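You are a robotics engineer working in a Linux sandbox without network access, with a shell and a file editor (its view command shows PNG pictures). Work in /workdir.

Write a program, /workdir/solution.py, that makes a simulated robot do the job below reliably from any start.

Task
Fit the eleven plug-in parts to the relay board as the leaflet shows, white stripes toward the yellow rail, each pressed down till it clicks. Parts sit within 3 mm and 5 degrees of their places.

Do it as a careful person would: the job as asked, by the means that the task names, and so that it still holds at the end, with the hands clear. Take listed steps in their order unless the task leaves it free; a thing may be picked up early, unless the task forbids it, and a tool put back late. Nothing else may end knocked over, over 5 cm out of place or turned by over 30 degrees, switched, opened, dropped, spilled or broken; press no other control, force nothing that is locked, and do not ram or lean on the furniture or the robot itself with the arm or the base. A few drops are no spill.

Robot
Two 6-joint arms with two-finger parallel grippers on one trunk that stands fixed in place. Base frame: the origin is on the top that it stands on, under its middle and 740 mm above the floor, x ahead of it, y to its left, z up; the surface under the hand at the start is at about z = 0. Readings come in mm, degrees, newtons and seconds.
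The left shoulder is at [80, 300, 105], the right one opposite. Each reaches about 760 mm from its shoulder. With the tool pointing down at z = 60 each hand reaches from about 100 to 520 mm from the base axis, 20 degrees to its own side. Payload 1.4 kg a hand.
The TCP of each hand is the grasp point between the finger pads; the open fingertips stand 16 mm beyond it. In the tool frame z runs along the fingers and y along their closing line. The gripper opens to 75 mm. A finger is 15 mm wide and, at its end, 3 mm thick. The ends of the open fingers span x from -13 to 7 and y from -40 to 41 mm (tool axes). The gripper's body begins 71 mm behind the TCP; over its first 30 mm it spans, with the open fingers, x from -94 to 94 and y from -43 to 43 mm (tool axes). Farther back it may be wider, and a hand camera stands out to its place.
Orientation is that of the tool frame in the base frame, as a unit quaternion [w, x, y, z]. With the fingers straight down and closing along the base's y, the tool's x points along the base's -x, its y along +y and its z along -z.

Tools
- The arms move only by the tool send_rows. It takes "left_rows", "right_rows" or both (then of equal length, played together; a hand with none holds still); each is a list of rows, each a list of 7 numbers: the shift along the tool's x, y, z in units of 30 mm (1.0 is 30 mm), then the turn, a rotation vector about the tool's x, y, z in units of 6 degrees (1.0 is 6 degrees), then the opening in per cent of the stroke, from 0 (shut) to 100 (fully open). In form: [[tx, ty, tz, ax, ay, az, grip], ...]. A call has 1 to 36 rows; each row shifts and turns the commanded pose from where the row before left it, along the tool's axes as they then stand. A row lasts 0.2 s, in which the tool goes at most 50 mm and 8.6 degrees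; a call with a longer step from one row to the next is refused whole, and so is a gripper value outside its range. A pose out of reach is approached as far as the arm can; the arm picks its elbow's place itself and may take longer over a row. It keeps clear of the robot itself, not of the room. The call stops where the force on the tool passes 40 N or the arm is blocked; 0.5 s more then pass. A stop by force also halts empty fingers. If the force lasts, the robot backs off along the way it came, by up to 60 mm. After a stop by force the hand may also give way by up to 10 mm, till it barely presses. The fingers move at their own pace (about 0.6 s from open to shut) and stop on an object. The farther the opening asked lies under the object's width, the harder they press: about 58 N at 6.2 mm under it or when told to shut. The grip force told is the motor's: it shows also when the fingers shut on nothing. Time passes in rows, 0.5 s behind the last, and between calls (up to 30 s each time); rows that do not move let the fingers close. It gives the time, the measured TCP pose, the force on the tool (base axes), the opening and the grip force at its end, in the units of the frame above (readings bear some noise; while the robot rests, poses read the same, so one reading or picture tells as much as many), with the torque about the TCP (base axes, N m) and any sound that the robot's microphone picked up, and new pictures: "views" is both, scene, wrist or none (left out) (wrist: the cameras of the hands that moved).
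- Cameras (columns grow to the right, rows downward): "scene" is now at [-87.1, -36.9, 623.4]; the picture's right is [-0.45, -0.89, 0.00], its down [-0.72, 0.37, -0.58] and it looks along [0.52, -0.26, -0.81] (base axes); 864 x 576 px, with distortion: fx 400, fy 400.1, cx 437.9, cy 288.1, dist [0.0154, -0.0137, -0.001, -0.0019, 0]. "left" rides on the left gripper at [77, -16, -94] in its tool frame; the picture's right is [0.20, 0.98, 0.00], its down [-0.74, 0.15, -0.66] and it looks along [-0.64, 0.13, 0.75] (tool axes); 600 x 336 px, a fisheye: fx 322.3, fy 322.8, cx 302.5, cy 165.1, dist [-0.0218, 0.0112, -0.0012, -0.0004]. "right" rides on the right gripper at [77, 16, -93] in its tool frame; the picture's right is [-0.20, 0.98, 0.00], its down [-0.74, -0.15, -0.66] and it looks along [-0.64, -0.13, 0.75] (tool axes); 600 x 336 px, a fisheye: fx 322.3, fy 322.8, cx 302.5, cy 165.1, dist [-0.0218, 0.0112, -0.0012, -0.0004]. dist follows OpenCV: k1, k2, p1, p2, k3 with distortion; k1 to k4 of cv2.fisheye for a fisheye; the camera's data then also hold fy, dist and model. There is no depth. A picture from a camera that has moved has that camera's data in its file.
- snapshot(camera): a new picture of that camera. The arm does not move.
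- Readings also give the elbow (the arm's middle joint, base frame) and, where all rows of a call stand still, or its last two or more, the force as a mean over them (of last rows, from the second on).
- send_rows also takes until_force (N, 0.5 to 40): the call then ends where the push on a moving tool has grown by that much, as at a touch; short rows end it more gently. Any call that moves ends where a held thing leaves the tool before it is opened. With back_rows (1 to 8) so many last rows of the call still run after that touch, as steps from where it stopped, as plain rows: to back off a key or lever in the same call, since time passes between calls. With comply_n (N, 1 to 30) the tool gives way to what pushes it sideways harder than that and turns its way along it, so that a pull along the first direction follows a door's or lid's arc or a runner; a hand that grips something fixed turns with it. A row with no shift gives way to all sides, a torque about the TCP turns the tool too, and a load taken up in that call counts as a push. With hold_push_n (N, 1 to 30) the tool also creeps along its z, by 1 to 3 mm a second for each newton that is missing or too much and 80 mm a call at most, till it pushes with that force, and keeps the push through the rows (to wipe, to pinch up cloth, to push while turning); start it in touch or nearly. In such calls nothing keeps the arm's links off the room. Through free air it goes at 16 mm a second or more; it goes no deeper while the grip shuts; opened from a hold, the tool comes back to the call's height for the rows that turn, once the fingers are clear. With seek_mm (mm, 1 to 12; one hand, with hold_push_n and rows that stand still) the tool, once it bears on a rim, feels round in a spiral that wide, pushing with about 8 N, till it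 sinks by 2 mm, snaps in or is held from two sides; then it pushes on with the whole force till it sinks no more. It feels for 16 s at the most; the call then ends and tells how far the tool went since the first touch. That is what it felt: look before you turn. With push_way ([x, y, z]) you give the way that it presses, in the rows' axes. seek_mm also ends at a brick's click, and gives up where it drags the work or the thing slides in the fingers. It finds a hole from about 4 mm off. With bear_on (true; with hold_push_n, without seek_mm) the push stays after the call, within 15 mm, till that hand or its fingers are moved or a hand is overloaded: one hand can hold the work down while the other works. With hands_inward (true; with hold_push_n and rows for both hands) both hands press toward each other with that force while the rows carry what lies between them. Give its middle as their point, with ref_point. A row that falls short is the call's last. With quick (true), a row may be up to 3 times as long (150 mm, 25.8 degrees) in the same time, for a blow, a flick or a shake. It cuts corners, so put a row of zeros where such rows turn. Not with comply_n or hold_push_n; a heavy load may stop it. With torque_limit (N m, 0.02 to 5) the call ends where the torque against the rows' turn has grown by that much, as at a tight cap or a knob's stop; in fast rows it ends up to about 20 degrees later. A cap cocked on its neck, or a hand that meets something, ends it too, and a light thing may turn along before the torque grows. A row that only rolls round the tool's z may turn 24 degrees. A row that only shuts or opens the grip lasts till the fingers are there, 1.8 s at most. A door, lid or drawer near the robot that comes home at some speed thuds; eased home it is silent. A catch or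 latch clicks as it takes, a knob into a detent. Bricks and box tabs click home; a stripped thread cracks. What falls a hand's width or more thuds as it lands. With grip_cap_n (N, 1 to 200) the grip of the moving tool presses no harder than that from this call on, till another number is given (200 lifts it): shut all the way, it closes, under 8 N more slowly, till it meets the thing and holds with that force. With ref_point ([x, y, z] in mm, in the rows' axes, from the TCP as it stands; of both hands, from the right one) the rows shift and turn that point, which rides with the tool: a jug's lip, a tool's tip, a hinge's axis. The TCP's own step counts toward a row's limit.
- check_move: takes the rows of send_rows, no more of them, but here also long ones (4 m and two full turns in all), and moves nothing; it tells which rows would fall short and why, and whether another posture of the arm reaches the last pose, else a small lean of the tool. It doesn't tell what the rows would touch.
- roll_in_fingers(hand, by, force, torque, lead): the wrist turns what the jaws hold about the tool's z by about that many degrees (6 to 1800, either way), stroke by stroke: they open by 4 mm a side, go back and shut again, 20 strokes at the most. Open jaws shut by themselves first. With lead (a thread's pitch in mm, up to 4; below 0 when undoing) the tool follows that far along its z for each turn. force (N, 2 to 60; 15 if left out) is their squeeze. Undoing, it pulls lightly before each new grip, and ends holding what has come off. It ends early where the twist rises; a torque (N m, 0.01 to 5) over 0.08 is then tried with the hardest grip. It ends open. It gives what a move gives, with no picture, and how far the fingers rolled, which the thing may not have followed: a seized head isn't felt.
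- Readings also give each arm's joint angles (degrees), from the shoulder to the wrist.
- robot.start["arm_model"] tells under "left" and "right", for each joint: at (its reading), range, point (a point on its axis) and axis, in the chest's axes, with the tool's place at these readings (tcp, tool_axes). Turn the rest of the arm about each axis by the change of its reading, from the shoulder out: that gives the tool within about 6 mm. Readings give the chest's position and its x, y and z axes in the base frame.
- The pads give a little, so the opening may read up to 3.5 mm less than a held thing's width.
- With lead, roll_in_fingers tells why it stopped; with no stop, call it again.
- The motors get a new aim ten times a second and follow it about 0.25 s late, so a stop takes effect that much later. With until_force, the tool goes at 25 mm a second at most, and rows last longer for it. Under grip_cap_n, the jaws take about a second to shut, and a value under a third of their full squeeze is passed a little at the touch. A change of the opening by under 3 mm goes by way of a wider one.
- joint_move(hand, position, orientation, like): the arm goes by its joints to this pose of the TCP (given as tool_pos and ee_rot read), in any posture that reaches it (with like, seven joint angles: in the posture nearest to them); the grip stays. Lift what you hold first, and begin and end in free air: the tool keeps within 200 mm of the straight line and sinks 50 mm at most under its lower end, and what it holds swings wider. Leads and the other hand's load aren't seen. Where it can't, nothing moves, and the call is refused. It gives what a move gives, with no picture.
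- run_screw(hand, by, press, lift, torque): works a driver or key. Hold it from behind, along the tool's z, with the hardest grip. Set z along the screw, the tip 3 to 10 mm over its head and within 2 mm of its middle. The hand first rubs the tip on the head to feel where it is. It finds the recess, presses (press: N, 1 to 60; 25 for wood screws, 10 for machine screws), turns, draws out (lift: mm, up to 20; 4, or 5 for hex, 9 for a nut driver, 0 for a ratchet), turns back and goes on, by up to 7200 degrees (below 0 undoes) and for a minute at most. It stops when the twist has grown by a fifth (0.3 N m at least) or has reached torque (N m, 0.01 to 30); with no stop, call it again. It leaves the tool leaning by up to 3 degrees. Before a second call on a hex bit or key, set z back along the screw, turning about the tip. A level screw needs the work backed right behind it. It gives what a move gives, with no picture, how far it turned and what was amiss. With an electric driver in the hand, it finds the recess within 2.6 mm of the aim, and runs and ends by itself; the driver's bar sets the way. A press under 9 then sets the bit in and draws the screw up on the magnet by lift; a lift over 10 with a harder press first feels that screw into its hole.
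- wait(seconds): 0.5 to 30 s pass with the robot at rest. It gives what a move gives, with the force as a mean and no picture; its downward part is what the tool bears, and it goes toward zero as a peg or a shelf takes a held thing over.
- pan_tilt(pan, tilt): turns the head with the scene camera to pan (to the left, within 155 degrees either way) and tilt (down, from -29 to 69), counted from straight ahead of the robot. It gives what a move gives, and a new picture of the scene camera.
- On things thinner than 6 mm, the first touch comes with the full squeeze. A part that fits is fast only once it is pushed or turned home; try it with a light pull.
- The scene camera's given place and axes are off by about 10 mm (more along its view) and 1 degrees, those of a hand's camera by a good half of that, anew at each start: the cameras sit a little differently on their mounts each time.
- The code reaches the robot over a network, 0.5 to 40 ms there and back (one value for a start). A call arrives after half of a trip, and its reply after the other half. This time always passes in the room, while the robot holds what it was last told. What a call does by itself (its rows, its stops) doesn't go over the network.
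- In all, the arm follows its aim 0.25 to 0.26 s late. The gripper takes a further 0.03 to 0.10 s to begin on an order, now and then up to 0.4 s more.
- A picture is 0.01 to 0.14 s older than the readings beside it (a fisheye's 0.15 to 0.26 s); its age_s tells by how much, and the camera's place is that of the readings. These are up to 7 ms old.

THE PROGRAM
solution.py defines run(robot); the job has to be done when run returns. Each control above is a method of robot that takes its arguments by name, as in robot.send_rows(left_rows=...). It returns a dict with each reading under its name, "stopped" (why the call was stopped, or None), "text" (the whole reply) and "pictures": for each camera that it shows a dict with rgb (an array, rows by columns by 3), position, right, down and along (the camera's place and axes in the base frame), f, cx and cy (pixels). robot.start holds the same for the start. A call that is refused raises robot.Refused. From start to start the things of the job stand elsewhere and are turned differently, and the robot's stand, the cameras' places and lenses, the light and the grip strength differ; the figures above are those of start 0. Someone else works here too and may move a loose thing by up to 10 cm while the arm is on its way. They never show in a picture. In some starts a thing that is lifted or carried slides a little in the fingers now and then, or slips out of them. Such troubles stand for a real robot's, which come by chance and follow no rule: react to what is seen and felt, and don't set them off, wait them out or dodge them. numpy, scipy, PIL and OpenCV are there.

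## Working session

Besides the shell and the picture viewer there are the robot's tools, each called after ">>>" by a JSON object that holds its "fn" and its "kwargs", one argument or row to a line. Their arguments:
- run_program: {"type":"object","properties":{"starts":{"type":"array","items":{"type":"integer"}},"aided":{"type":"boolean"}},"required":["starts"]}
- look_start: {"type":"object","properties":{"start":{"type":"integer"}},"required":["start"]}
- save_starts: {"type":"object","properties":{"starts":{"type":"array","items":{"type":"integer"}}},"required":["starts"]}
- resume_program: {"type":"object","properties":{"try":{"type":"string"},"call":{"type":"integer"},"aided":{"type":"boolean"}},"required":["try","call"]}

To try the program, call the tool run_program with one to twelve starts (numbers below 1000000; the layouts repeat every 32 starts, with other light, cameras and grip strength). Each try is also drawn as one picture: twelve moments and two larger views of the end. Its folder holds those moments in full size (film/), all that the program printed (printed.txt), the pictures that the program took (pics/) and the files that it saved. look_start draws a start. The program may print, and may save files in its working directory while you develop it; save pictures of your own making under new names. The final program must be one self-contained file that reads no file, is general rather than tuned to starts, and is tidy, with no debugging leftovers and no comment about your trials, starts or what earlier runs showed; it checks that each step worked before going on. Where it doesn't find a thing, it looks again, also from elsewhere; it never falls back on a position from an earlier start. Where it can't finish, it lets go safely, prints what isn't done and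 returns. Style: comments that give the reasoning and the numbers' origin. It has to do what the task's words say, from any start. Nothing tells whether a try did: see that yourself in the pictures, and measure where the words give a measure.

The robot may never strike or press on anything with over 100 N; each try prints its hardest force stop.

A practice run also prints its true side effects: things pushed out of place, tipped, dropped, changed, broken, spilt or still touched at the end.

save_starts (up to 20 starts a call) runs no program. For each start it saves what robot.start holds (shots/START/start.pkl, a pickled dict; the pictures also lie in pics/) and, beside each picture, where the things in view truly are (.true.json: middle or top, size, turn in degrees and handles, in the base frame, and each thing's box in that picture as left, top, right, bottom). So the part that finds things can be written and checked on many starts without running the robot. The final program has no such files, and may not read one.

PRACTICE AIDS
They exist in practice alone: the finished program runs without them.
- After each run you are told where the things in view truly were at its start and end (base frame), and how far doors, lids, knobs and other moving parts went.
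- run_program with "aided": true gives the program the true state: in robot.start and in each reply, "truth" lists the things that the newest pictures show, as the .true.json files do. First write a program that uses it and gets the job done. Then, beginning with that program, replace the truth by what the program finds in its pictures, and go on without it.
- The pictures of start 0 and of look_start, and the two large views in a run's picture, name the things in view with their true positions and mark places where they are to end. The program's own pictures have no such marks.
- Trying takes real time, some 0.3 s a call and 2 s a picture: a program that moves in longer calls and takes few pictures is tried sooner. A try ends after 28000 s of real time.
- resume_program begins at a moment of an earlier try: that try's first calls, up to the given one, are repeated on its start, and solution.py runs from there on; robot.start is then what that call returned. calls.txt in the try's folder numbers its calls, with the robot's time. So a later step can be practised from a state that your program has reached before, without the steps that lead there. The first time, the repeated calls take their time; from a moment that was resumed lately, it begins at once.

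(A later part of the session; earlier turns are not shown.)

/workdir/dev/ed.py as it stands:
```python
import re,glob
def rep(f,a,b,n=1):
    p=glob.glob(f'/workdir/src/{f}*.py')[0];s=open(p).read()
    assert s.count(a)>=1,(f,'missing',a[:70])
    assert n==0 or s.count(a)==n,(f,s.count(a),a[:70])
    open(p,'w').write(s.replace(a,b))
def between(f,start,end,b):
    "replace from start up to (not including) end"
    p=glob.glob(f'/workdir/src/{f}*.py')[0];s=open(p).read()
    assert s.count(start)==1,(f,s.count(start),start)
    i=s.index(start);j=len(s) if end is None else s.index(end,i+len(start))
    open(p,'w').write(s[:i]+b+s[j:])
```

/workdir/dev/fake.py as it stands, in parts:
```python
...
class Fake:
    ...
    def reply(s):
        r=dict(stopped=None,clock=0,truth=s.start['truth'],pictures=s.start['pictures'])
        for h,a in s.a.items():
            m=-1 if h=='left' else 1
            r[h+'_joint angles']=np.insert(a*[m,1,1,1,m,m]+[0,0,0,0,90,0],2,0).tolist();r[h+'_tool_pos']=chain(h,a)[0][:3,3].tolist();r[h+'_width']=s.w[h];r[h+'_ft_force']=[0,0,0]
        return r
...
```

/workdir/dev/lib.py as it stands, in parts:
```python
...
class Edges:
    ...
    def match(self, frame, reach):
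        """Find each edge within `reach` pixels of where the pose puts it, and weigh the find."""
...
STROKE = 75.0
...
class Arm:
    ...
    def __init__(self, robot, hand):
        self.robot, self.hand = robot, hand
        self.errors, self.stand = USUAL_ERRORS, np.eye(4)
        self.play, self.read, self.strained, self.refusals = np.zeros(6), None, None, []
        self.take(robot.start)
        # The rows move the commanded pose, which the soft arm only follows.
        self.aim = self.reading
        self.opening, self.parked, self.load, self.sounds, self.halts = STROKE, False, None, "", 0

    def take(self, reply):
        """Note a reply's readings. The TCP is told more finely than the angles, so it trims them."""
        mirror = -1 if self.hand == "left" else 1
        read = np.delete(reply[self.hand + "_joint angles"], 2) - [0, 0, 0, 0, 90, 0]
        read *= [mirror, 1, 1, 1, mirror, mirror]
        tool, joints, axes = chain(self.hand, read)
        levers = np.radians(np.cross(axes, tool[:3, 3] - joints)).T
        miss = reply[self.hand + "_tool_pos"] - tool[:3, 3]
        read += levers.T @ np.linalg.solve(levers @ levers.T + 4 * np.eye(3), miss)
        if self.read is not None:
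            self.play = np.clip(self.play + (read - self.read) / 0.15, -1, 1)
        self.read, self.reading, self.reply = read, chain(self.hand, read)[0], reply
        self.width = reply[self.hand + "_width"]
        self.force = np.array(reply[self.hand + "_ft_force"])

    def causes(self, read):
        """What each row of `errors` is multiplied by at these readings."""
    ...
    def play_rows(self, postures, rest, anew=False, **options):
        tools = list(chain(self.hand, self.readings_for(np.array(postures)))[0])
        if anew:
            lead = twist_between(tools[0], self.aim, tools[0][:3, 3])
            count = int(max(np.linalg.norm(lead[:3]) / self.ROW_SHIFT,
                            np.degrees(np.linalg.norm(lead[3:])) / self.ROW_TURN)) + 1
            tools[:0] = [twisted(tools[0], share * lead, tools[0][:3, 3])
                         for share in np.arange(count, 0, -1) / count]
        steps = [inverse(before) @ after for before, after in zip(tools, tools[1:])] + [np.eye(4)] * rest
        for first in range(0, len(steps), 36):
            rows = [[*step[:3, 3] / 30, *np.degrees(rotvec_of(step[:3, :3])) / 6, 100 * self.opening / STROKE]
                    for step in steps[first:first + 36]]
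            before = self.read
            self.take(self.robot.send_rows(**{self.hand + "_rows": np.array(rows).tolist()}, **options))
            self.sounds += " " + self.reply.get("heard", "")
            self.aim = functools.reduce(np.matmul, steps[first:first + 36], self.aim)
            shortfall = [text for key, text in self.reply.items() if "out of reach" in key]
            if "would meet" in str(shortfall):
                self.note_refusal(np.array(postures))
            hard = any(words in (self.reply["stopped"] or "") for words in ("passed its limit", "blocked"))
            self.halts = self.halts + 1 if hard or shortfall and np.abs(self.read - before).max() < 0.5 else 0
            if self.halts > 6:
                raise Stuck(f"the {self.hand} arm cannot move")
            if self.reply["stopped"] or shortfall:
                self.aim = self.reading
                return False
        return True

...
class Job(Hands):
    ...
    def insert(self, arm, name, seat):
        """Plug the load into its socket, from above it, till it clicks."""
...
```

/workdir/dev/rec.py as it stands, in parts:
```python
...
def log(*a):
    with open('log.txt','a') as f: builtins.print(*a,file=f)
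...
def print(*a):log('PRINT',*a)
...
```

```bash
cd /workdir; export OMP_NUM_THREADS=1 OPENBLAS_NUM_THREADS=1; grep -h "push" runs/026_*/log.txt runs/021_*/log.txt | grep -v relay | cut -c1-200; grep -B8 -A25 "== X1" runs/026_start13/log.txt | cut -c1-200
```

```text
  push 93 buzzer True 3:4.9 o3:1.8 7:-0.3! end [-0.8  1.6 -0.4  0.2  0.9  0.3] F [-0.3 -0.2  5. ] z [ 0.1 -0.5 -0.9]
  push 62 buzzer True 3:3.8 o3:1.9 7:-1.8! end [ 0.  -1.1 -1.8 -0.5  0.4  0.1] F [-0.2 -0.7  5.9] z [-0.  0. -1.]
  push 100 processor module True 3:6.2 o3:5.7 7:3.6 12:2.4 17:-0.9! end [ 0.4 -0.4 -0.9  0.1  0.9 -0.1] F [-1.  -0.4 17.4] z [ 0. -0. -1.]
  push 156 red fuse True 3:6.1 o3:5.6 7:2.4 12:-3.2! end [-4.1 -1.5 -3.4 -0.4  0.9 -0.3] F [ 1.4  3.1 11.9] z [ 0.8 -0.  -0.6]
  push 225 yellow fuse True 3:6.9 o3:6.3 7:2.9 12:0.0 17:-6.2! end [-4.2 -1.4 -6.5 -0.8  1.5  0. ] F [ 3.7  0.2 10.3] z [ 0.8  0.  -0.6]
  push 435 3-way terminal block False 3:3.2 o3:-1.8 7:-3.3 12:-4.0 17:-4.9 22:-5.4 27:-9.2 o3:-2.5 7:-3.7 12:-4.4 17:-5.0 22:-5.6 27:-8.4 o3:-2.1 7:-3.8 12:-4.4 17:-4.9 22:-5.4 27:-8.2 end [-17.9 -17.
  push 461 3-way terminal block False 3:2.0 o3:0.2 7:-2.0 12:-4.3 17:-5.0 22:-5.6 27:-9.8 o3:-2.4 7:-3.5 12:-4.1 17:-4.6 22:-5.4 27:-8.9 o3:-2.3 7:-3.1 12:-3.7 17:-4.5 22:-5.0 27:-8.3 end [-18.9 -14.6
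  push 489 3-way terminal block False 3:0.5 o3:0.1 7:-3.5 12:-4.4 17:-5.3 22:-5.9 27:-10.1 o3:-2.5 7:-3.1 12:-4.1 17:-4.5 22:-5.2 27:-8.6 o3:-2.5 7:-3.4 12:-4.0 17:-4.5 22:-5.2 27:-8.6 end [-18.8 -15.
  push 63 buzzer True 3:7.0 o3:1.4 7:-0.9! end [ 0.2  0.8 -0.9  0.2  0.5  0. ] F [1.  0.6 5.6] z [ 0.1  0.3 -0.9]
  push 96 buzzer False 3:6.6 o3:6.8 7:5.7 12:5.0 17:4.5 22:3.9 27:1.9 o3:6.6 7:5.5 12:4.8 17:4.2 22:3.6 27:1.1 o3:6.2 7:5.2 12:4.7 17:4.0 22:2.5 27:1.4 end [ 1.1 -2.   1.5 -1.2 -0.2  0.6] F [-4.1 -0.2
  push 107 buzzer True 3:5.6 o3:2.2 7:-1.0! end [ 0.4  0.1 -1.1  0.1  0.4  0. ] F [ 1.5 -1.2  4.7] z [ 0.1 -0.  -1. ]
  push 165 processor module True 3:6.0 o3:5.6 7:4.3 12:2.4 17:-0.8! end [-1.7  0.3 -0.8  0.2  0.4  0.1] F [-0.1  0.7 16.1] z [ 0.1  0.1 -1. ]
  push 69 buzzer True 3:1.5 o3:0.8 7:-1.1! end [ 1.3 -0.5 -1.1 -0.1  0.  -0.1] F [-0.3 -0.8  8.7] z [-0. -0. -1.]
  push 106 processor module True 3:6.1 o3:6.0 7:3.8 12:2.4 17:-0.5! end [-0.6  2.  -0.5  0.2 -0.6  0.2] F [ 0.2 -2.  15.6] z [-0.  -0.5 -0.9]
  push 198 red fuse False 3:6.8 o3:5.4 7:2.5 12:-1.9 17:2.2 22:1.8 27:1.5 o3:1.6 7:-0.4 12:-2.6 17:1.9 22:0.0! 27:-0.1 o3:-0.1 7:-1.2 12:-3.2 17:0.2 22:-0.2 27:-0.7 end [-1.  -1.  -1.   0.2  1.2 -0. ]
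  push 304 red fuse True 3:5.0 o3:3.4 7:-0.8 12:-2.8 17:-7.2! end [-3.6  0.2 -7.4  0.9  1.  -0.5] F [-0.5  3.  14.5] z [ 0.9 -0.  -0.5]
  push 113 buzzer True 3:1.4 o3:0.9 7:-1.7! end [-0.7 -1.  -1.7 -0.3  0.5 -0.1] F [ 2.9 -0.3  7.1] z [ 0.   0.1 -1. ]
  push 75 buzzer False 3:7.3 o3:7.1 7:6.6 12:6.0 o3:7.1 7:6.5 12:6.0 o3:7.1 7:6.3 12:6.1 end [-1.9  0.8  6.   0.1  0.4  0.4] F [ 2.3 -0.7 18.8] z [ 0. -0. -1.]
  push 92 buzzer False 3:8.4 o3:8.2 7:7.4 12:7.0 o3:8.0 7:7.4 12:6.9 o3:7.6 7:7.6 12:7.0 end [-4.1  1.5  6.9  1.3  0.  -0.4] F [ 0.9  1.2 17.3] z [ 0. -0. -1.]
  push 110 buzzer False 3:8.5 o3:8.6 7:7.8 12:7.2 o3:7.7 7:7.4 12:7.1 o3:8.1 7:7.7 12:7.1 end [-0.8  0.9  7.1  0.8  0.  -0.4] F [ 1.2 -0.4 18.5] z [-0.  0. -1.]
  push 146 buzzer True 3:3.5 o3:0.9 7:-1.3! end [ 1.7  0.  -1.3  0.4 -0.2 -0.1] F [1.3 0.1 7.8] z [ 0.  0. -1.]
  push 188 processor module True 3:6.5 o3:5.8 7:3.2 12:2.0 17:-0.8! end [-0.6  1.7 -0.8  0.4 -0.4 -0.4] F [ 0.4 -0.4 13.1] z [-0.  -0.5 -0.9]
  push 245 red fuse True 3:6.0 o3:5.4 7:1.3 12:-3.4! end [-2.6 -0.5 -3.7 -0.3  1.2 -0.3] F [-0.6  0.2 11.5] z [ 0.8 -0.  -0.6]
  push 339 yellow fuse True 3:5.6 o3:4.7 7:-0.3 12:-3.4 17:-5.8! end [-4.6  0.  -6.1  0.1  1.5 -0.2] F [ 4.  -0.3  8.8] z [ 0.8 -0.  -0.6]
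  push 87 buzzer True 3:3.9 o3:0.1 7:-2.2! end [-0.8 -2.  -2.  -1.3  0.7 -0.1] F [-2.7 -0.4  3.3] z [ 0.   0.1 -1. ]
  push 327 processor module True 3:6.2 o3:5.2 7:2.8 12:1.4 17:-1.8! end [-0.1  0.6 -1.8  0.2 -0.5 -0.1] F [-0.4  0.8 15.6] z [ 0.  0. -1.]
  push 390 red fuse True 3:5.3 o3:4.3 7:1.9 12:-2.3 17:-1.0! end [ 0.3 -0.7 -0.9  0.7 -0.6  0.2] F [-3.9 -2.7  5.3] z [ 0.6  0.6 -0.6]
  push 1005 3-way terminal block True 3:9.6 o3:3.7 7:1.9! end [ 0.2 -0.9  1.9 -0.1 -0.2 -0.3] F [2.1 1.  8.7] z [ 0.4  0.4 -0.9]
  push 1336 4-way terminal block True 3:2.7 o3:1.9! end [-1.2 -1.3  1.7 -0.4  0.8 -0.5] F [ 2.2 -1.   1.8] z [ 0.6  0.6 -0.5]
  push 1469 6-way terminal block False 3:8.7 o3:8.0 7:7.4 12:7.0 o3:8.3 7:7.7 12:7.2 o3:8.2 7:7.5 12:7.0 end [-2.5  2.   7.   1.1 -0.1 -0.1] F [ 1.3 -0.4 16.8] z [-0.  0. -1.]
  push 1482 6-way terminal block True 3:4.4 o3:3.3 7:1.4! end [ 1.6 -1.7  1.4 -0.3 -0.1 -0.2] F [0.9 1.4 7.5] z [-0.  0. -1.]
  push 1523 yellow fuse True 3:6.7 o3:4.3 7:1.3 12:-1.1 17:-5.6! end [-2.7 -2.9 -5.8 -0.3  1.4  0. ] F [-0.3  1.8 15.8] z [ 0.6  0.6 -0.5]
  push 109 buzzer True 3:0.5 o3:0.1 7:-2.1! end [-1.  -1.5 -2.1 -0.4  0.5 -0. ] F [ 2.6 -0.8  7.2] z [ 0.   0.2 -1. ]
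  push 168 processor module True 3:5.8 o3:5.7 7:4.4 12:2.8 17:-1.2! end [-0.6  0.5 -1.2 -0.2 -0.1  0.1] F [-0.8 -0.9 14.3] z [ 0.   0.1 -1. ]
  push 234 red fuse True 3:7.6 o3:5.6 7:3.1 12:-0.1 17:-5.1! end [-4.5 -1.  -5.5 -0.9  1.8  0. ] F [ 0.   0.1 15.4] z [ 0.6  0.6 -0.6]
  push 691 3-way terminal block True 3:4.4 o3:4.2 7:2.8! end [-0.4  0.7  2.8  0.  -0.1  0.2] F [ 2.6  2.  10. ] z [ 0.  0. -1.]
  push 1071 4-way terminal block True 3:3.2! o3:3.0 end [-0.2  0.   3.   0.1  0.3 -0.2] F [-0.3 -0.1  3.3] z [ 0.1  0.1 -1. ]
  push 1222 6-way terminal block True 3:4.6! o3:4.0 end [ 0.   0.1  4.  -0.1  0.1  0.1] F [-3.6  0.   0.6] z [-0.1  0.1 -1. ]
  push 134 buzzer False 3:8.0 o3:8.0 7:7.4 12:6.9 o3:7.7 7:7.2 12:6.4 o3:7.4 7:7.3 12:6.9 end [ 3.5 -1.1  6.9 -0.5 -1.4 -0.1] F [ 2.2  0.  17.2] z [-0.  0. -1.]
  push 154 buzzer False 3:8.0 o3:8.0 7:7.4 12:7.1 o3:7.6 7:7.4 12:6.7 o3:6.0 7:5.6 12:5.1 end [-4.6 -5.   5.2 -1.1 -0.2 -0. ] F [-2.2 -1.5 12.8] z [-0.  0. -1.]
  push 171 buzzer False 3:7.6 o3:7.8 7:7.0 12:6.6 o3:7.5 7:7.1 12:6.7 o3:7.5 7:6.8 12:6.8 end [ 3.8 -1.8  6.9 -0.6 -1.1  0.6] F [-1.5 -0.9 14.8] z [-0.  0. -1.]
  push 212 buzzer True 3:7.0 o3:2.1 7:-0.7! end [-0.2  1.3 -0.6  0.3  0.9 -0.1] F [-1.7  0.   4.8] z [-0. -0. -1.]
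  push 274 processor module True 3:5.7 o3:5.4 7:4.2 12:2.1 17:-1.0! end [-0.4  0.6 -1.   0.2 -0.   0.4] F [ 0.6  0.1 16.7] z [ 0. -0. -1.]
  push 331 red fuse True 3:5.1 o3:4.4 7:1.7 12:-4.3! end [-2.8 -3.6 -4.7 -1.3  1.2 -0.3] F [ 1.3 -0.5  9. ] z [ 0.5  0.5 -0.7]
  push 428 yellow fuse True 3:5.7 o3:4.0 7:1.4 12:-3.6! end [-1.  -3.9 -3.8 -0.9  0.5  0.2] F [ 1.6  2.3 11.1] z [ 0.6  0.6 -0.6]
  push 653 3-way terminal block True 3:3.4 o3:3.1 7:1.8! end [ 1.  -0.8  1.9 -0.9 -0.   0.3] F [ 0.6 -0.8  8. ] z [-0.  0. -1.]
  push 929 4-way terminal block True 3:2.8 o3:2.9 7:1.5! end [-0.5  0.7  1.5 -0.3  0.3  0. ] F [1.8 0.4 9.2] z [ 0. -0. -1.]
  push 1166 6-way terminal block True 3:4.4 o3:4.3 7:1.9! end [-1.2 -2.2  1.7 -0.7  0.7 -0.2] F [2.  0.3 4.9] z [ 0.6  0.5 -0.6]
  push 85 buzzer True 3:6.6 o3:0.3 7:-1.6! end [ 0.9 -1.4 -1.6  0.2  0.2 -0.5] F [3.9 1.3 8.1] z [ 0.3 -0.1 -0.9]
  push 126 processor module True 3:4.9 o3:4.9 7:2.5 12:1.9 17:-1.5! end [-0.4  0.1 -1.5 -0.1  0.4  0. ] F [-3.6 -0.5 16.3] z [ 0.1  0.1 -1. ]
  push 224 red fuse True 3:5.7 o3:4.8 7:1.8 12:-3.0! end [-2.4 -2.1 -3.2 -0.6  0.9  0.2] F [1.4 1.1 8.9] z [ 0.6  0.6 -0.6]
  push 288 yellow fuse True 3:7.0 o3:5.2 7:1.0 12:-3.6! end [-1.8 -1.4 -3.7 -0.4  0.4 -0.8] F [-0.5  0.4 10.6] z [ 0.6  0.6 -0.6]
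  push 623 3-way terminal block True 3:9.2 o3:3.1 7:1.7! end [ 0.6 -0.1  1.6 -0.1  0.1  0.2] F [1.  0.6 9.9] z [ 0.  0. -1.]
  push 658 6-way terminal block True 3:11.0 o3:10.8 7:10.4 12:10.1 o3:4.7 7:3.5! end [-1.1 -0.5  3.5 -0.2  0.2 -0.2] F [2.1 1.2 9. ] z [ 0.  0. -1.]
  push 685 4-way terminal block True 3:3.2! o3:2.8 end [-0.6  0.1  2.8  0.3  0.3  0.1] F [-4.6 -0.4  0.6] z [ 0.2  0.2 -0.9]
  push 86 buzzer True 3:0.8 o3:0.7 7:-1.2! end [ 0.5 -1.3 -1.1 -0.3  0.1 -0.1] F [ 4.3 -0.2  7.6] z [ 0.1 -0.1 -1. ]
  push 122 processor module True 3:5.6 o3:5.2 7:3.2 12:1.5 17:-0.4 22:-3.6! end [-0.1  1.4 -3.6  0.1  0.4  0.1] F [-2.4  0.4 19.5] z [ 0.  0. -1.]
  push 165 red fuse True 3:5.3 o3:4.6 7:1.8 12:-2.9! end [-3.5 -2.2 -3.1 -0.7  1.1 -0.2] F [ 0.9 -0.1 10.8] z [ 0.6  0.6 -0.6]
  push 279 yellow fuse True 3:6.0 o3:4.7 7:2.0 12:-3.5! end [-3.5 -1.3 -3.7 -0.2  1.4 -0.2] F [ 1.1 -0.3 11.3] z [ 0.5  0.5 -0.7]
  push 512 3-way terminal block True 3:3.6 o3:1.0 7:-1.1! end [-2.   2.1 -1.   0.6  1.1 -0.1] F [-0.9  1.5  6.2] z [-0. -0. -1.]
  push 545 6-way terminal block True 3:2.7! o3:2.7 end [ 0.6  0.1  2.8 -0.3 -0.1  0.3] F [-0.4 -2.4  0.9] z [ 0.3 -0.3 -0.9]
  push 595 4-way terminal block True 3:3.2 o3:3.1 7:1.2! end [ 0.8 -1.2  1.2 -0.3  0.4  0.1] F [0.8 1.8 7.9] z [-0.  0. -1.]
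inspect 82 blue [ 114.5 -128.5   12. ] -> blue relay [ 114.2 -130.8   18.9] yaw -78 tilt 1 | true blue rela [114.0, -131.0, 19.0] -79.0 0
  recheck 83 [ 0.1  0.1 -0.7 -0.3  0.5  0.4] 1.00/0.47/1046 blue relay [ 114.3 -130.8   18.2] yaw -78 tilt 0 | true blue rela [114.0, -131.0, 19.0] -79.0 0
  picked 354 right  width 20.0 of 20.6 [-0.  -1.  27.8] [ 0.  0. -1.]
  load 84 True [-0.7  0.1  0.  -0.1  0.2  0.1] 1.00/0.52/1048 1.00/0.52/1045
  load 85 True [ 0.9  0.2 -1.3 -0.1  0.1  0.5] 0.99/0.76/1092 0.96/0.80/1102
  load 86 True [ 0.6  0.1 -1.  -0.1 -0.3  0.1] 0.97/0.78/1075 0.96/0.80/1078
  push 369 blue relay True 3:7.3 o3:6.4 7:3.9 12:0.3! end [-0.1  0.4  0.3 -0.2  0.3 -0.3] F [ 0.5 -0.3 11.6] z [-0. -0. -1.]
  seated 87 blue relay True 0.93/0.83/1048 0.35/0.75/511
== X1 call 374 pic 87 t 655 cpu 102
inspect 89 green [ 454.1 -274.5   12. ] -> 6-way terminal block [ 441.4 -271.6   13.2] yaw -129 tilt 0 | true six-way t [441.0, -271.0, 13.0] -128.0 0
inspect 91 green [335.2 227.6  12. ] -> 4-way terminal block [327.7 230.9  13.3] yaw -63 tilt 0 | true four-way  [328.0, 230.0, 13.0] -63.0 0
inspect 93 green [ 360.2 -643.7   12. ] -> 3-way terminal block [ 353.4 -646.4   12.7] yaw -153 tilt 0 | true three-way [353.0, -646.0, 13.0] -154.0 0
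  recheck 94 [ 0.2  0.  -0.1  0.2 -0.3 -0.7] 1.00/0.68/456 3-way terminal block [ 353.6 -646.3   12.6] yaw -154 tilt 0 | true three-way [353.0, -646.0, 13.0] -154.0 0
  picked 405 right  width 13.7 of 14.2 [ 1.  -0.  15.4] [ 0.  0. -1.]
  load 95 True [-0.2 -0.   0.   0.6 -0.4 -0. ] 0.84/0.52/353 0.84/0.53/355
  load 96 True [-0.1  0.  -0.1 -0.1  0.4  0.2] 0.56/0.29/85 0.54/0.29/84
  load 97 True [ 9.3  0.4 -7.1  0.5 36.2 -0.1] 0.44/0.29/51 0.63/0.31/69
  push 435 3-way terminal block False 3:3.2 o3:-1.8 7:-3.3 12:-4.0 17:-4.9 22:-5.4 27:-9.2 o3:-2.5 7:-3.7 12:-4.4 17:-5.0 22:-5.6 27:-8.4 o3:-2.1 7:-3.8 12:-4.4 17:-4.9 22:-5.4 27:-8.2 end [-17.9 -17.
  load 98 True [-0.   0.3  0.   0.1  0.1  0.1] 0.49/0.19/154 0.47/0.29/162
  push 461 3-way terminal block False 3:2.0 o3:0.2 7:-2.0 12:-4.3 17:-5.0 22:-5.6 27:-9.8 o3:-2.4 7:-3.5 12:-4.1 17:-4.6 22:-5.4 27:-8.9 o3:-2.3 7:-3.1 12:-3.7 17:-4.5 22:-5.0 27:-8.3 end [-18.9 -14.6
  load 99 True [ 0.  -0.  -0.1 -0.  -0.   0.2] 0.63/0.15/164 0.66/0.13/157
  push 489 3-way terminal block False 3:0.5 o3:0.1 7:-3.5 12:-4.4 17:-5.3 22:-5.9 27:-10.1 o3:-2.5 7:-3.1 12:-4.1 17:-4.5 22:-5.2 27:-8.6 o3:-2.5 7:-3.4 12:-4.0 17:-4.5 22:-5.2 27:-8.6 end [-18.8 -15.
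PRINT setback at X1: the 3-way terminal block does not go into X1
  approach 496 short 4.3 [-1.7  1.5  5.2]
  aside 498 [172.8 -82.5  13. ]
inspect 103 green [172.8 -82.5  13. ] -> 3-way terminal block [151.5 -72.7   7.6] yaw 43 tilt 90 | true three-way [152.0, -73.0, 8.0] 148.0 90
  recheck 104 [ 1.   0.  -0.6  0.1 -0.2 -1.1] 0.97/0.56/462 3-way terminal block [152.5 -72.7   7.1] yaw 37 tilt 90 | true three-way [152.0, -73.0, 8.0] 148.0 90
  picked 519 right  width 13.7 of 14.2 [ 5.   0.  15.4] [ 1.  0. -0.]
  load 105 True [-0.   0.2  0.1  0.   0.2  0.4] 0.96/0.48/432 0.92/0.49/432
  load 106 True [ 0.1 -0.1 -0.2  0.1  0.2  0.2] 0.81/0.59/374 0.83/0.40/346
  approach 528 short 4.4 [0.1 0.  5.2]
  recheck 107 [ 0.  -0.  -0.4 -0.  -0.1 -1.5] 0.95/0.66/466 3-way terminal block [163.2  71.1   7.3] yaw -2 tilt 90 | true three-way [164.0, 70.0, 8.0] -32.0 90
  set down 532
 X 537 108 recheck the 3-way terminal block is not where it was -1.02/0.00/-222
```

```bash
cd /workdir; export OMP_NUM_THREADS=1 OPENBLAS_NUM_THREADS=1; cat dev/see.py; SC=0.9 python3 dev/see.py 026_13:95-98
```

```text
# see.py run:no[,no..] ... -> tmp/m.png : pictures with the known things' outlines (as of the time of the picture) and noted fits
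import sys;sys.path.insert(0,'/workdir/dev')
from dv import *
ims=[];sc=float(os.environ.get('SC',0.85))
for a in sys.argv[1:]:
    run,nos=a.split(':');run=run.replace('_','_start')
    N=notes(run) if os.path.exists(f'runs/{run}/notes.pkl') else []
    for no in nos.split(','):
      for no in (range(int(no.split('-')[0]),int(no.split('-')[-1])+1)):
        P=P_(run,no);things=[(shapeof(n),T) for n,T in P.things]+[(BOARD,P.board)]*(P.board is not None)
        pts=np.vstack([outline(P,S,T)[::2] for S,T in things]+[np.zeros((0,2))]);extra=[np.zeros((0,2))]
        for n,p,tool,what,kn,T in N:
            if n==no:P.pose=p;extra.append(outline(P,BOARD if what=='board' else KINDS[kn].shape,T))
        s=sc*(1 if P.fisheye else 600/864)
        im=show(P,[pts,np.vstack(extra)] if not os.environ.get('RAW') else [],s)[:int(336*sc*1.0) if P.fisheye else None]
        im=cv2.resize(im,(int(600*sc),int(336*sc)));ims.append(label(im,f'{run} {no} {P.camera} {P.by[-2 if P.by[-1] in ("snap","overlook") else -1]} c{P.call}'))
n=int(os.environ.get('N',3))
while len(ims)%n:ims.append(ims[0]*0)
cv2.imwrite('tmp/m.png',np.vstack([np.hstack(ims[i:i+n]) for i in range(0,len(ims),n)]))
```

View /workdir/tmp/m.png

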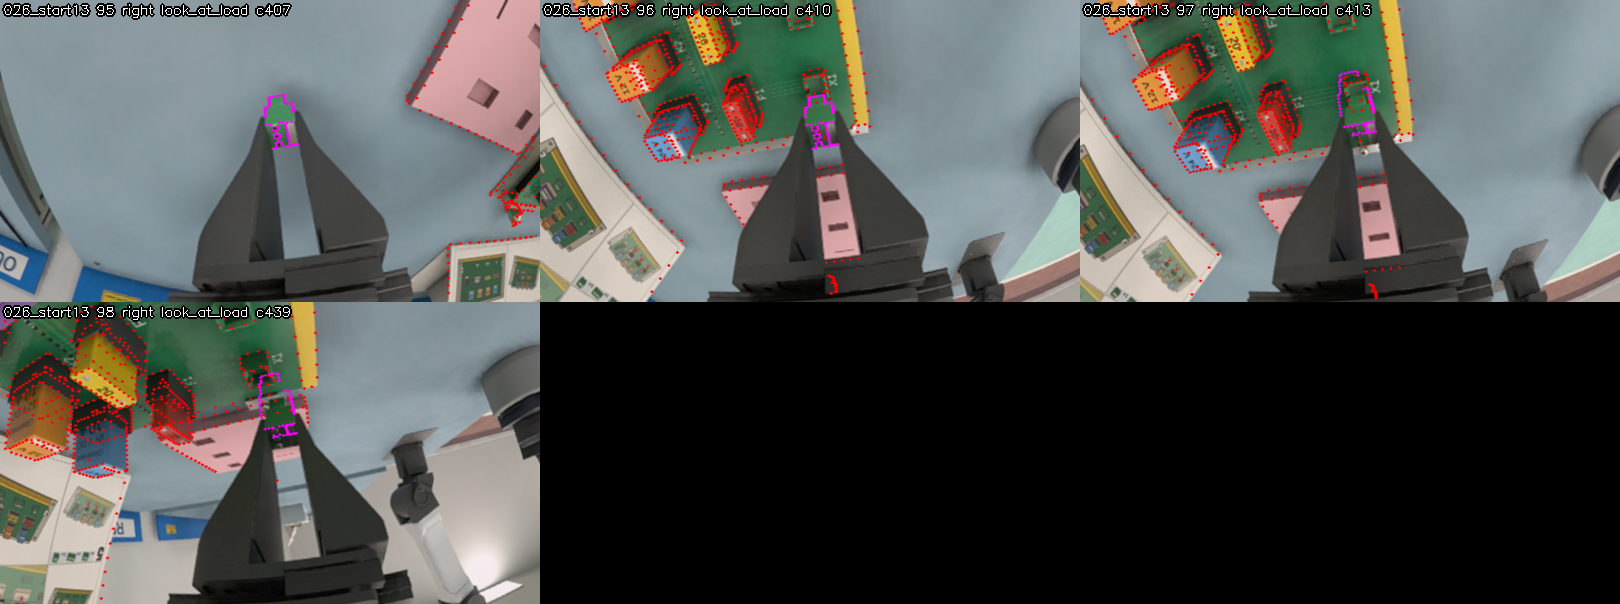

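```bash
cd /workdir; export OMP_NUM_THREADS=1 OPENBLAS_NUM_THREADS=1; cat > tmp/d1.py <<'E'
import glob,re,numpy as np
n=0
for f in sorted(glob.glob('runs/0[12]*/log.txt')):
    prev='';k=''
    for l in open(f):
        if l.startswith('== '):k=l.split()[1]
        m=re.match(r'  load (\d+) (\w+) \[(.*?)\] (.*)',l)
        if m:
            n+=1
            t=np.array(m[3].split(),float)
            if np.linalg.norm(t[:3])>2.2 or np.abs(t[3:]).max()>4 or m[2]!='True':print(f[5:-8],k,prev.split()[0],l.strip())
        if l.strip():prev=l
print(n)
E
python3 tmp/d1.py
```

```text
015_start1 BZ1 picked load 31 True [ 1.   0.  -4.   0.2 -0.8  0.1] 0.73/0.83/716 0.71/0.88/721
015_start17 F1 picked load 50 True [-1.4  0.1 -0.   0.2  6.6 -0.2] 0.55/0.73/312 0.82/0.76/352
015_start17 F2 load load 67 True [ 0.9  0.2  7.8  0.3 40.6  0.1] 0.26/0.54/270 0.76/0.57/309
015_start17 X2 load load 138 False [-0.1  0.   0.4 -0.   0.5 -0.2] 0.22/0.41/177 0.23/0.39/197
015_start17 X2 load load 143 False [ 0.1  0.1 -0.3  0.1 -0.7 -0.2] 0.25/0.40/200 0.25/0.37/197
015_start17 X3 picked load 159 False [ 0.2  0.1 -0.3  0.1 -1.5 -0.1] 0.41/0.39/208 0.41/0.41/215
015_start17 X3 load load 164 False [-0.   0.1 -0.1 -0.4 -0.4  0.1] 0.18/0.34/113 0.20/0.26/126
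016_start1 K2 picked load 77 True [ 0.8 -0.   2.2  0.8  0.  -0.5] 0.80/0.84/941 0.81/0.85/941
016_start2 BZ1 picked load 27 False [-0.3  0.1  1.   0.3  2.4  0.1] 0.64/0.25/499 0.59/0.24/524
016_start2 X1 load load 107 False [ 0.5 -0.1  0.2 -0.4  0.1  0.1] 0.49/0.18/52 0.60/0.26/65
016_start26 U1 picked load 54 True [-2.  -0.9 -1.6 -0.3 -1.3 -0.1] 0.82/0.50/825 0.76/0.51/819
016_start26 F2 picked load 95 True [-0.8 -0.1 -3.3 -0.1  9.  -0.1] 0.32/0.01/118 0.82/0.85/379
016_start26 K1 picked load 120 True [-2.5  0.4 -1.2 -0.3  1.9  0.2] 0.69/0.26/834 0.86/0.57/1135
016_start5 K4 picked load 95 False [-1.3 -0.  -0.6 -0.3 -0.4 -0. ] 0.80/0.18/882 0.95/0.24/1062
016_start5 X3 load load 126 False [ 0.  -0.  -0.1  0.  -0.3  0.2] 0.47/0.21/51 0.56/0.18/60
021_start18 K2 picked load 169 True [-1.3 -0.3 -2.5 -0.5 -0.1  0.5] 0.91/0.38/1113 0.86/0.37/1164
021_start18 X3 picked load 245 True [-2.4  0.1 -1.4 -0.2 -1.9  0.1] 0.22/0.05/118 0.88/0.57/526
021_start21 BZ1 picked load 26 True [-0.6  0.  -2.5 -0.6  0.3  0.3] 0.92/0.63/528 0.89/0.55/513
021_start21 K2 load load 140 True [ 0.8 -0.   5.7  0.8  2.6 -0.5] 0.74/0.42/893 0.94/0.91/1233
021_start21 X3 load load 229 False [ 0.3 -0.1 -0.1 -0.1 -0.  -0.1] 0.28/0.13/30 0.55/0.05/56
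021_start21 X3 load load 237 False [ 0.1  0.   0.  -0.1  0.2 -0. ] 0.34/0.12/35 0.67/0.04/67
021_start21 X2 load load 263 False [-0.2  0.  -0.2 -0.   0.2 -0.2] 0.32/0.17/35 0.68/0.11/71
021_start21 X2 load load 268 True [  9.7  -0.1   1.9   0.1 -12.1  -0.5] 0.33/0.16/36 0.70/0.24/75
021_start21 X2 load load 269 True [-9.   0.2 -1.1  0.2 12.  -0.1] -0.02/0.19/2 0.54/0.22/58
021_start26 X2 picked load 215 True [-2.1  0.2 -1.7  0.1  1.6 -0.1] 1.00/0.68/996 1.00/0.68/994
021_start30 F1 picked load 42 True [-1.3  0.  -2.2  0.4 -0.6 -0.7] 0.95/0.78/915 0.95/0.81/926
026_start13 K2 load load 71 True [ 1.5  0.3 -2.9  0.2  0.9  0.1] 0.88/0.47/890 0.90/0.55/1002
026_start13 X1 load load 97 True [ 9.3  0.4 -7.1  0.5 36.2 -0.1] 0.44/0.29/51 0.63/0.31/69
575
```

```bash
cd /workdir; export OMP_NUM_THREADS=1 OPENBLAS_NUM_THREADS=1; cut -c1-190 runs/026_start10/log.txt | sed -n 1,90p; ls runs/026_start10/*.pkl
```

```text
look round 6 blu(189,156) ora(240,140) bla(322,139) ora(102,47) blu(498,-554) red(316,-65) gre(317,68) yel(362,-388) pur(762,-227) gre(537,-477) gre(399,-327) 2 1
calibrated right 7 pic 13 [1. 5. 2. 3. 6. 1. 1.] [-22.2   0.3  -3.3  -0.   -0.3  -0.3] [-0.1 -0.3 -0.4 -0.9 -1.5  0.7]
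look round 16 blu(187,160) ora(237,143) bla(320,143) ora(100,50) blu(499,-557) red(315,-66) gre(316,67) yel(362,-390) pur(762,-229) gre(538,-479) gre(399,-329) 2 1
== BZ1 call 36 pic 17 t 98 cpu 12
calibrated left 5 pic 22 [0. 3. 2. 1. 3.] [-17.6   1.8  -3.1   0.1  -0.7  -1. ] [ 0.4  0.3 -0.2  1.1 -1.8  0.7]
inspect 25 black [320.1 143.2  12. ] -> buzzer [339.7 140.   15.5] yaw 139 tilt 0 | true plug-in b [339.0, 140.0, 16.0] 139.0 0
  recheck 26 [-0.2  0.1 -0.2  0.2 -0.   0.3] 0.94/0.83/942 buzzer [339.4 140.1  15.4] yaw 139 tilt 1 | true plug-in b [339.0, 140.0, 16.0] 139.0 0
  picked 76 right  width 18.7 of 19.5 [ 3.5  1.2 22.4] [ 0.4 -0.3 -0.9]
  load 27 True [-0.9  0.  -0.5  0.4 -0.8  0.6] 0.90/0.76/802 0.90/0.79/808
  load 28 True [ 0.  -0.  -0.1  0.2  0.5  0. ] 0.90/0.67/794 0.91/0.64/787
  load 29 True [ 0.  -0.  -0.1  0.   0.1 -0. ] 0.89/0.72/797 0.91/0.73/798
  push 93 buzzer True 3:4.9 o3:1.8 7:-0.3! end [-0.8  1.6 -0.4  0.2  0.9  0.3] F [-0.3 -0.2  5. ] z [ 0.1 -0.5 -0.9]
  seated 30 buzzer True 0.67/0.72/685 0.26/0.15/242
== U1 call 98 pic 30 t 219 cpu 26
inspect 32 purple [ 762.8 -229.4   12. ] -> processor module [ 790.8 -233.1   12.9] yaw -108 tilt 1 | true processor [790.0, -233.0, 13.0] -108.0 0
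  recheck 33 [ 1.3 -0.5  0.4 -0.1 -0.4  0.2] 0.88/0.62/1350 processor module [ 792.1 -233.6   13.3] yaw -108 tilt 1 | true processor [790.0, -233.0, 13.0] -108.0 0
  dragged 114 right [-62.8 -16.8   0. ] [ 0.9  0.1 -0.4] [-0.2  1.  -0.2] [ -0.7  47.7  91.9 -20.9  -5.3  75.9]
inspect 38 purple [ 701.  -242.1   13. ] -> processor module [ 780.2 -232.5   12.1] yaw -96 tilt 91 | true processor [777.0, -233.0, 13.0] -97.0 90
  recheck 39 [-0.1  2.2  0.4  0.3 -0.2 -0.1] 0.74/0.52/993 processor module [ 780.1 -230.3   12.6] yaw -96 tilt 91 | true processor [777.0, -233.0, 13.0] -97.0 90
  dragged 141 right [-62.8 -16.8   0. ] [ 0.8  0.3 -0.5] [ 0.2 -0.9 -0.3] [  5.7  42.1  91.8  -8.5 -13.7 -80.4]
inspect 45 purple [ 690.5 -246.6   12.2] -> processor module [ 760.1 -234.9   13. ] yaw -94 tilt 179 | true processor [759.0, -235.0, 13.0] -94.0 180
PRINT setback at U1: no way to get at the processor module
inspect 49 purple [ 741.  -232.5   13.1] -> processor module [ 760.1 -234.5   13. ] yaw -94 tilt 179 | true processor [759.0, -235.0, 13.0] -94.0 180
PRINT setback at U1: no way to get at the processor module
inspect 53 purple [ 741.  -232.1   13. ] -> processor module [ 760.1 -235.3   12.9] yaw -94 tilt 179 | true processor [759.0, -235.0, 13.0] -94.0 180
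PRINT setback at U1: no way to get at the processor module
inspect 57 purple [ 741.  -232.9   13. ] -> processor module [ 760.  -234.8   13. ] yaw -94 tilt 179 | true processor [759.0, -235.0, 13.0] -94.0 180
PRINT setback at U1: no way to get at the processor module
inspect 61 purple [ 740.9 -232.4   13.1] -> processor module [ 759.7 -234.9   13.1] yaw -94 tilt 179 | true processor [759.0, -235.0, 13.0] -94.0 180
PRINT setback at U1: no way to get at the processor module
inspect 65 purple [ 740.6 -232.5   13.1] -> processor module [ 760.5 -234.9   11.9] yaw -94 tilt 179 | true processor [759.0, -235.0, 13.0] -94.0 180
  recheck 66 [-0.4 -1.   1.  -0.5  0.7 -0.7] 0.80/0.68/860 processor module [ 760.1 -235.9   13. ] yaw -95 tilt 179 | true processor [759.0, -235.0, 13.0] -94.0 180
  dragged 231 right [-65.   0.   0.] [ 0.9 -0.2 -0.5] [-0.2  0.7 -0.7] [ 6.4 41.7 86.2 -2.7 17.5 49.6]
inspect 71 purple [ 667.5 -235.3   11.9] -> processor module [ 733.5 -235.7   12.1] yaw -80 tilt 90 | true processor [733.0, -236.0, 13.0] -80.0 90
  recheck 72 [ 0.1  0.7 -0.4  0.4  0.1  0.5] 0.85/0.76/1320 processor module [ 733.6 -235.    11.7] yaw -79 tilt 90 | true processor [733.0, -236.0, 13.0] -80.0 90
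  dragged 256 right [-65.   0.   0.] [ 0.7  0.1 -0.7] [-0.1  1.  -0. ] [ 1.2 38.  84.6 14.3 -2.6 86.2]
inspect 76 purple [ 651.1 -234.5   12.2] -> processor module [ 672.8 -238.1   11.9] yaw -84 tilt 90 | true processor [672.0, -238.0, 13.0] -84.0 90
  recheck 77 [-0.2  1.3  0.4 -0.2 -1.1  0.2] 0.87/0.72/1374 processor module [ 672.6 -236.8   12.3] yaw -84 tilt 89 | true processor [672.0, -238.0, 13.0] -84.0 90
  picked 280 right rough width 38.8 of 42.0 [ 0.  -3.2 20.6] [0.  0.8 0.6]
  approach 284 short 4.5 [-0.   0.2  5. ]
Traceback (most recent call last):
  File "solution.py", line 3041, in run
    try:_run(Rec(robot))
        ~~~~^^^^^^^^^^^^
  File "solution.py", line 2951, in run
    Job(robot).work()
    ~~~~~~~~~~~~~~~^^
  File "solution.py", line 2930, in work
    self.assemble()
    ~~~~~~~~~~~~~^^
  File "solution.py", line 2923, in assemble
    self.fit_all(step)
    ~~~~~~~~~~~~^^^^^^
  File "solution.py", line 2911, in fit_all
    self.fit(name, KINDS[step[name]])
    ~~~~~~~~^^^^^^^^^^^^^^^^^^^^^^^^^
  File "solution.py", line 3036, in fit
    log('==',name,'call',self.robot.n,'pic',self.robot.npic,'t %.0f cpu %.0f'%(self.robot.clock,time.process_time()));checkpoint(self);_fit(self,name,kind)
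                                                                                                                                       ~~~~^^^^^^^^^^^^^^^^
  File "solution.py", line 2902, in fit
    self.advance(name, part)
    ~~~~~~~~~~~~^^^^^^^^^^^^
  File "solution.py", line 2720, in advance
    return self.shift_roughly(part, plan.rooms)
           ~~~~~~~~~~~~~~~~~~^^^^^^^^^^^^^^^^^^
  File "solution.py", line 2748, in shift_roughly
    return self.put_aside(arm, topple=self.fetched[kind] % 2 == 0)
           ~~~~~~~~~~~~~~^^^^^^^^^^^^^^^^^^^^^^^^^^^^^^^^^^^^^^^^^
  File "solution.py", line 3004, in new
    after(self,r,*a,**k);return r
    ~~~~~^^^^^^^^^^^^^^^
TypeError: <lambda>() got an unexpected keyword argument 'topple'

== end cpu 165
runs/026_start10/calls.pkl
runs/026_start10/notes.pkl
runs/026_start10/state159.pkl
runs/026_start10/state171.pkl
runs/026_start10/state183.pkl
runs/026_start10/state195.pkl
runs/026_start10/state207.pkl
runs/026_start10/state36.pkl
runs/026_start10/state98.pkl
```

```bash
cd /workdir; export OMP_NUM_THREADS=1 OPENBLAS_NUM_THREADS=1; cat > tmp/e.py <<'E'
import sys;sys.path.insert(0,'/workdir/dev')
from ed import *
rep('40','''        self.play, self.read, self.strained, self.refusals = np.zeros(6), None, None, []
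''','''        self.play, self.read, self.strained, self.refusals, self.sounds = np.zeros(6), None, None, [], ""
''')
rep('40','''        self.opening, self.parked, self.load, self.sounds, self.halts = STROKE, False, None, "", 0
''','''        self.opening, self.parked, self.load, self.halts = STROKE, False, None, 0
''')
rep('40','''            self.sounds += " " + self.reply.get("heard", "")
''','')
rep('40','''        self.force = np.array(reply[self.hand + "_ft_force"])
''','''        self.force = np.array(reply[self.hand + "_ft_force"])
        self.sounds += reply.get("heard") or ""
''')
E
python3 tmp/e.py; grep -n "sounds" src/*
```

```text
src/40_arm.py:104:        self.play, self.read, self.strained, self.refusals, self.sounds = np.zeros(6), None, None, [], ""
src/40_arm.py:124:        self.sounds += reply.get("heard") or ""
src/82_job.py:196:        self.confirm(name, arm, [self.snap(arm)], popped="pop" in arm.sounds.rpartition("snap")[2])
src/82_job.py:200:        pins, arm.sounds = arm.load.in_tool[:3, 3], ""
src/82_job.py:211:                if "snap" in arm.sounds:
src/82_job.py:218:            if "snap" in arm.sounds:
```

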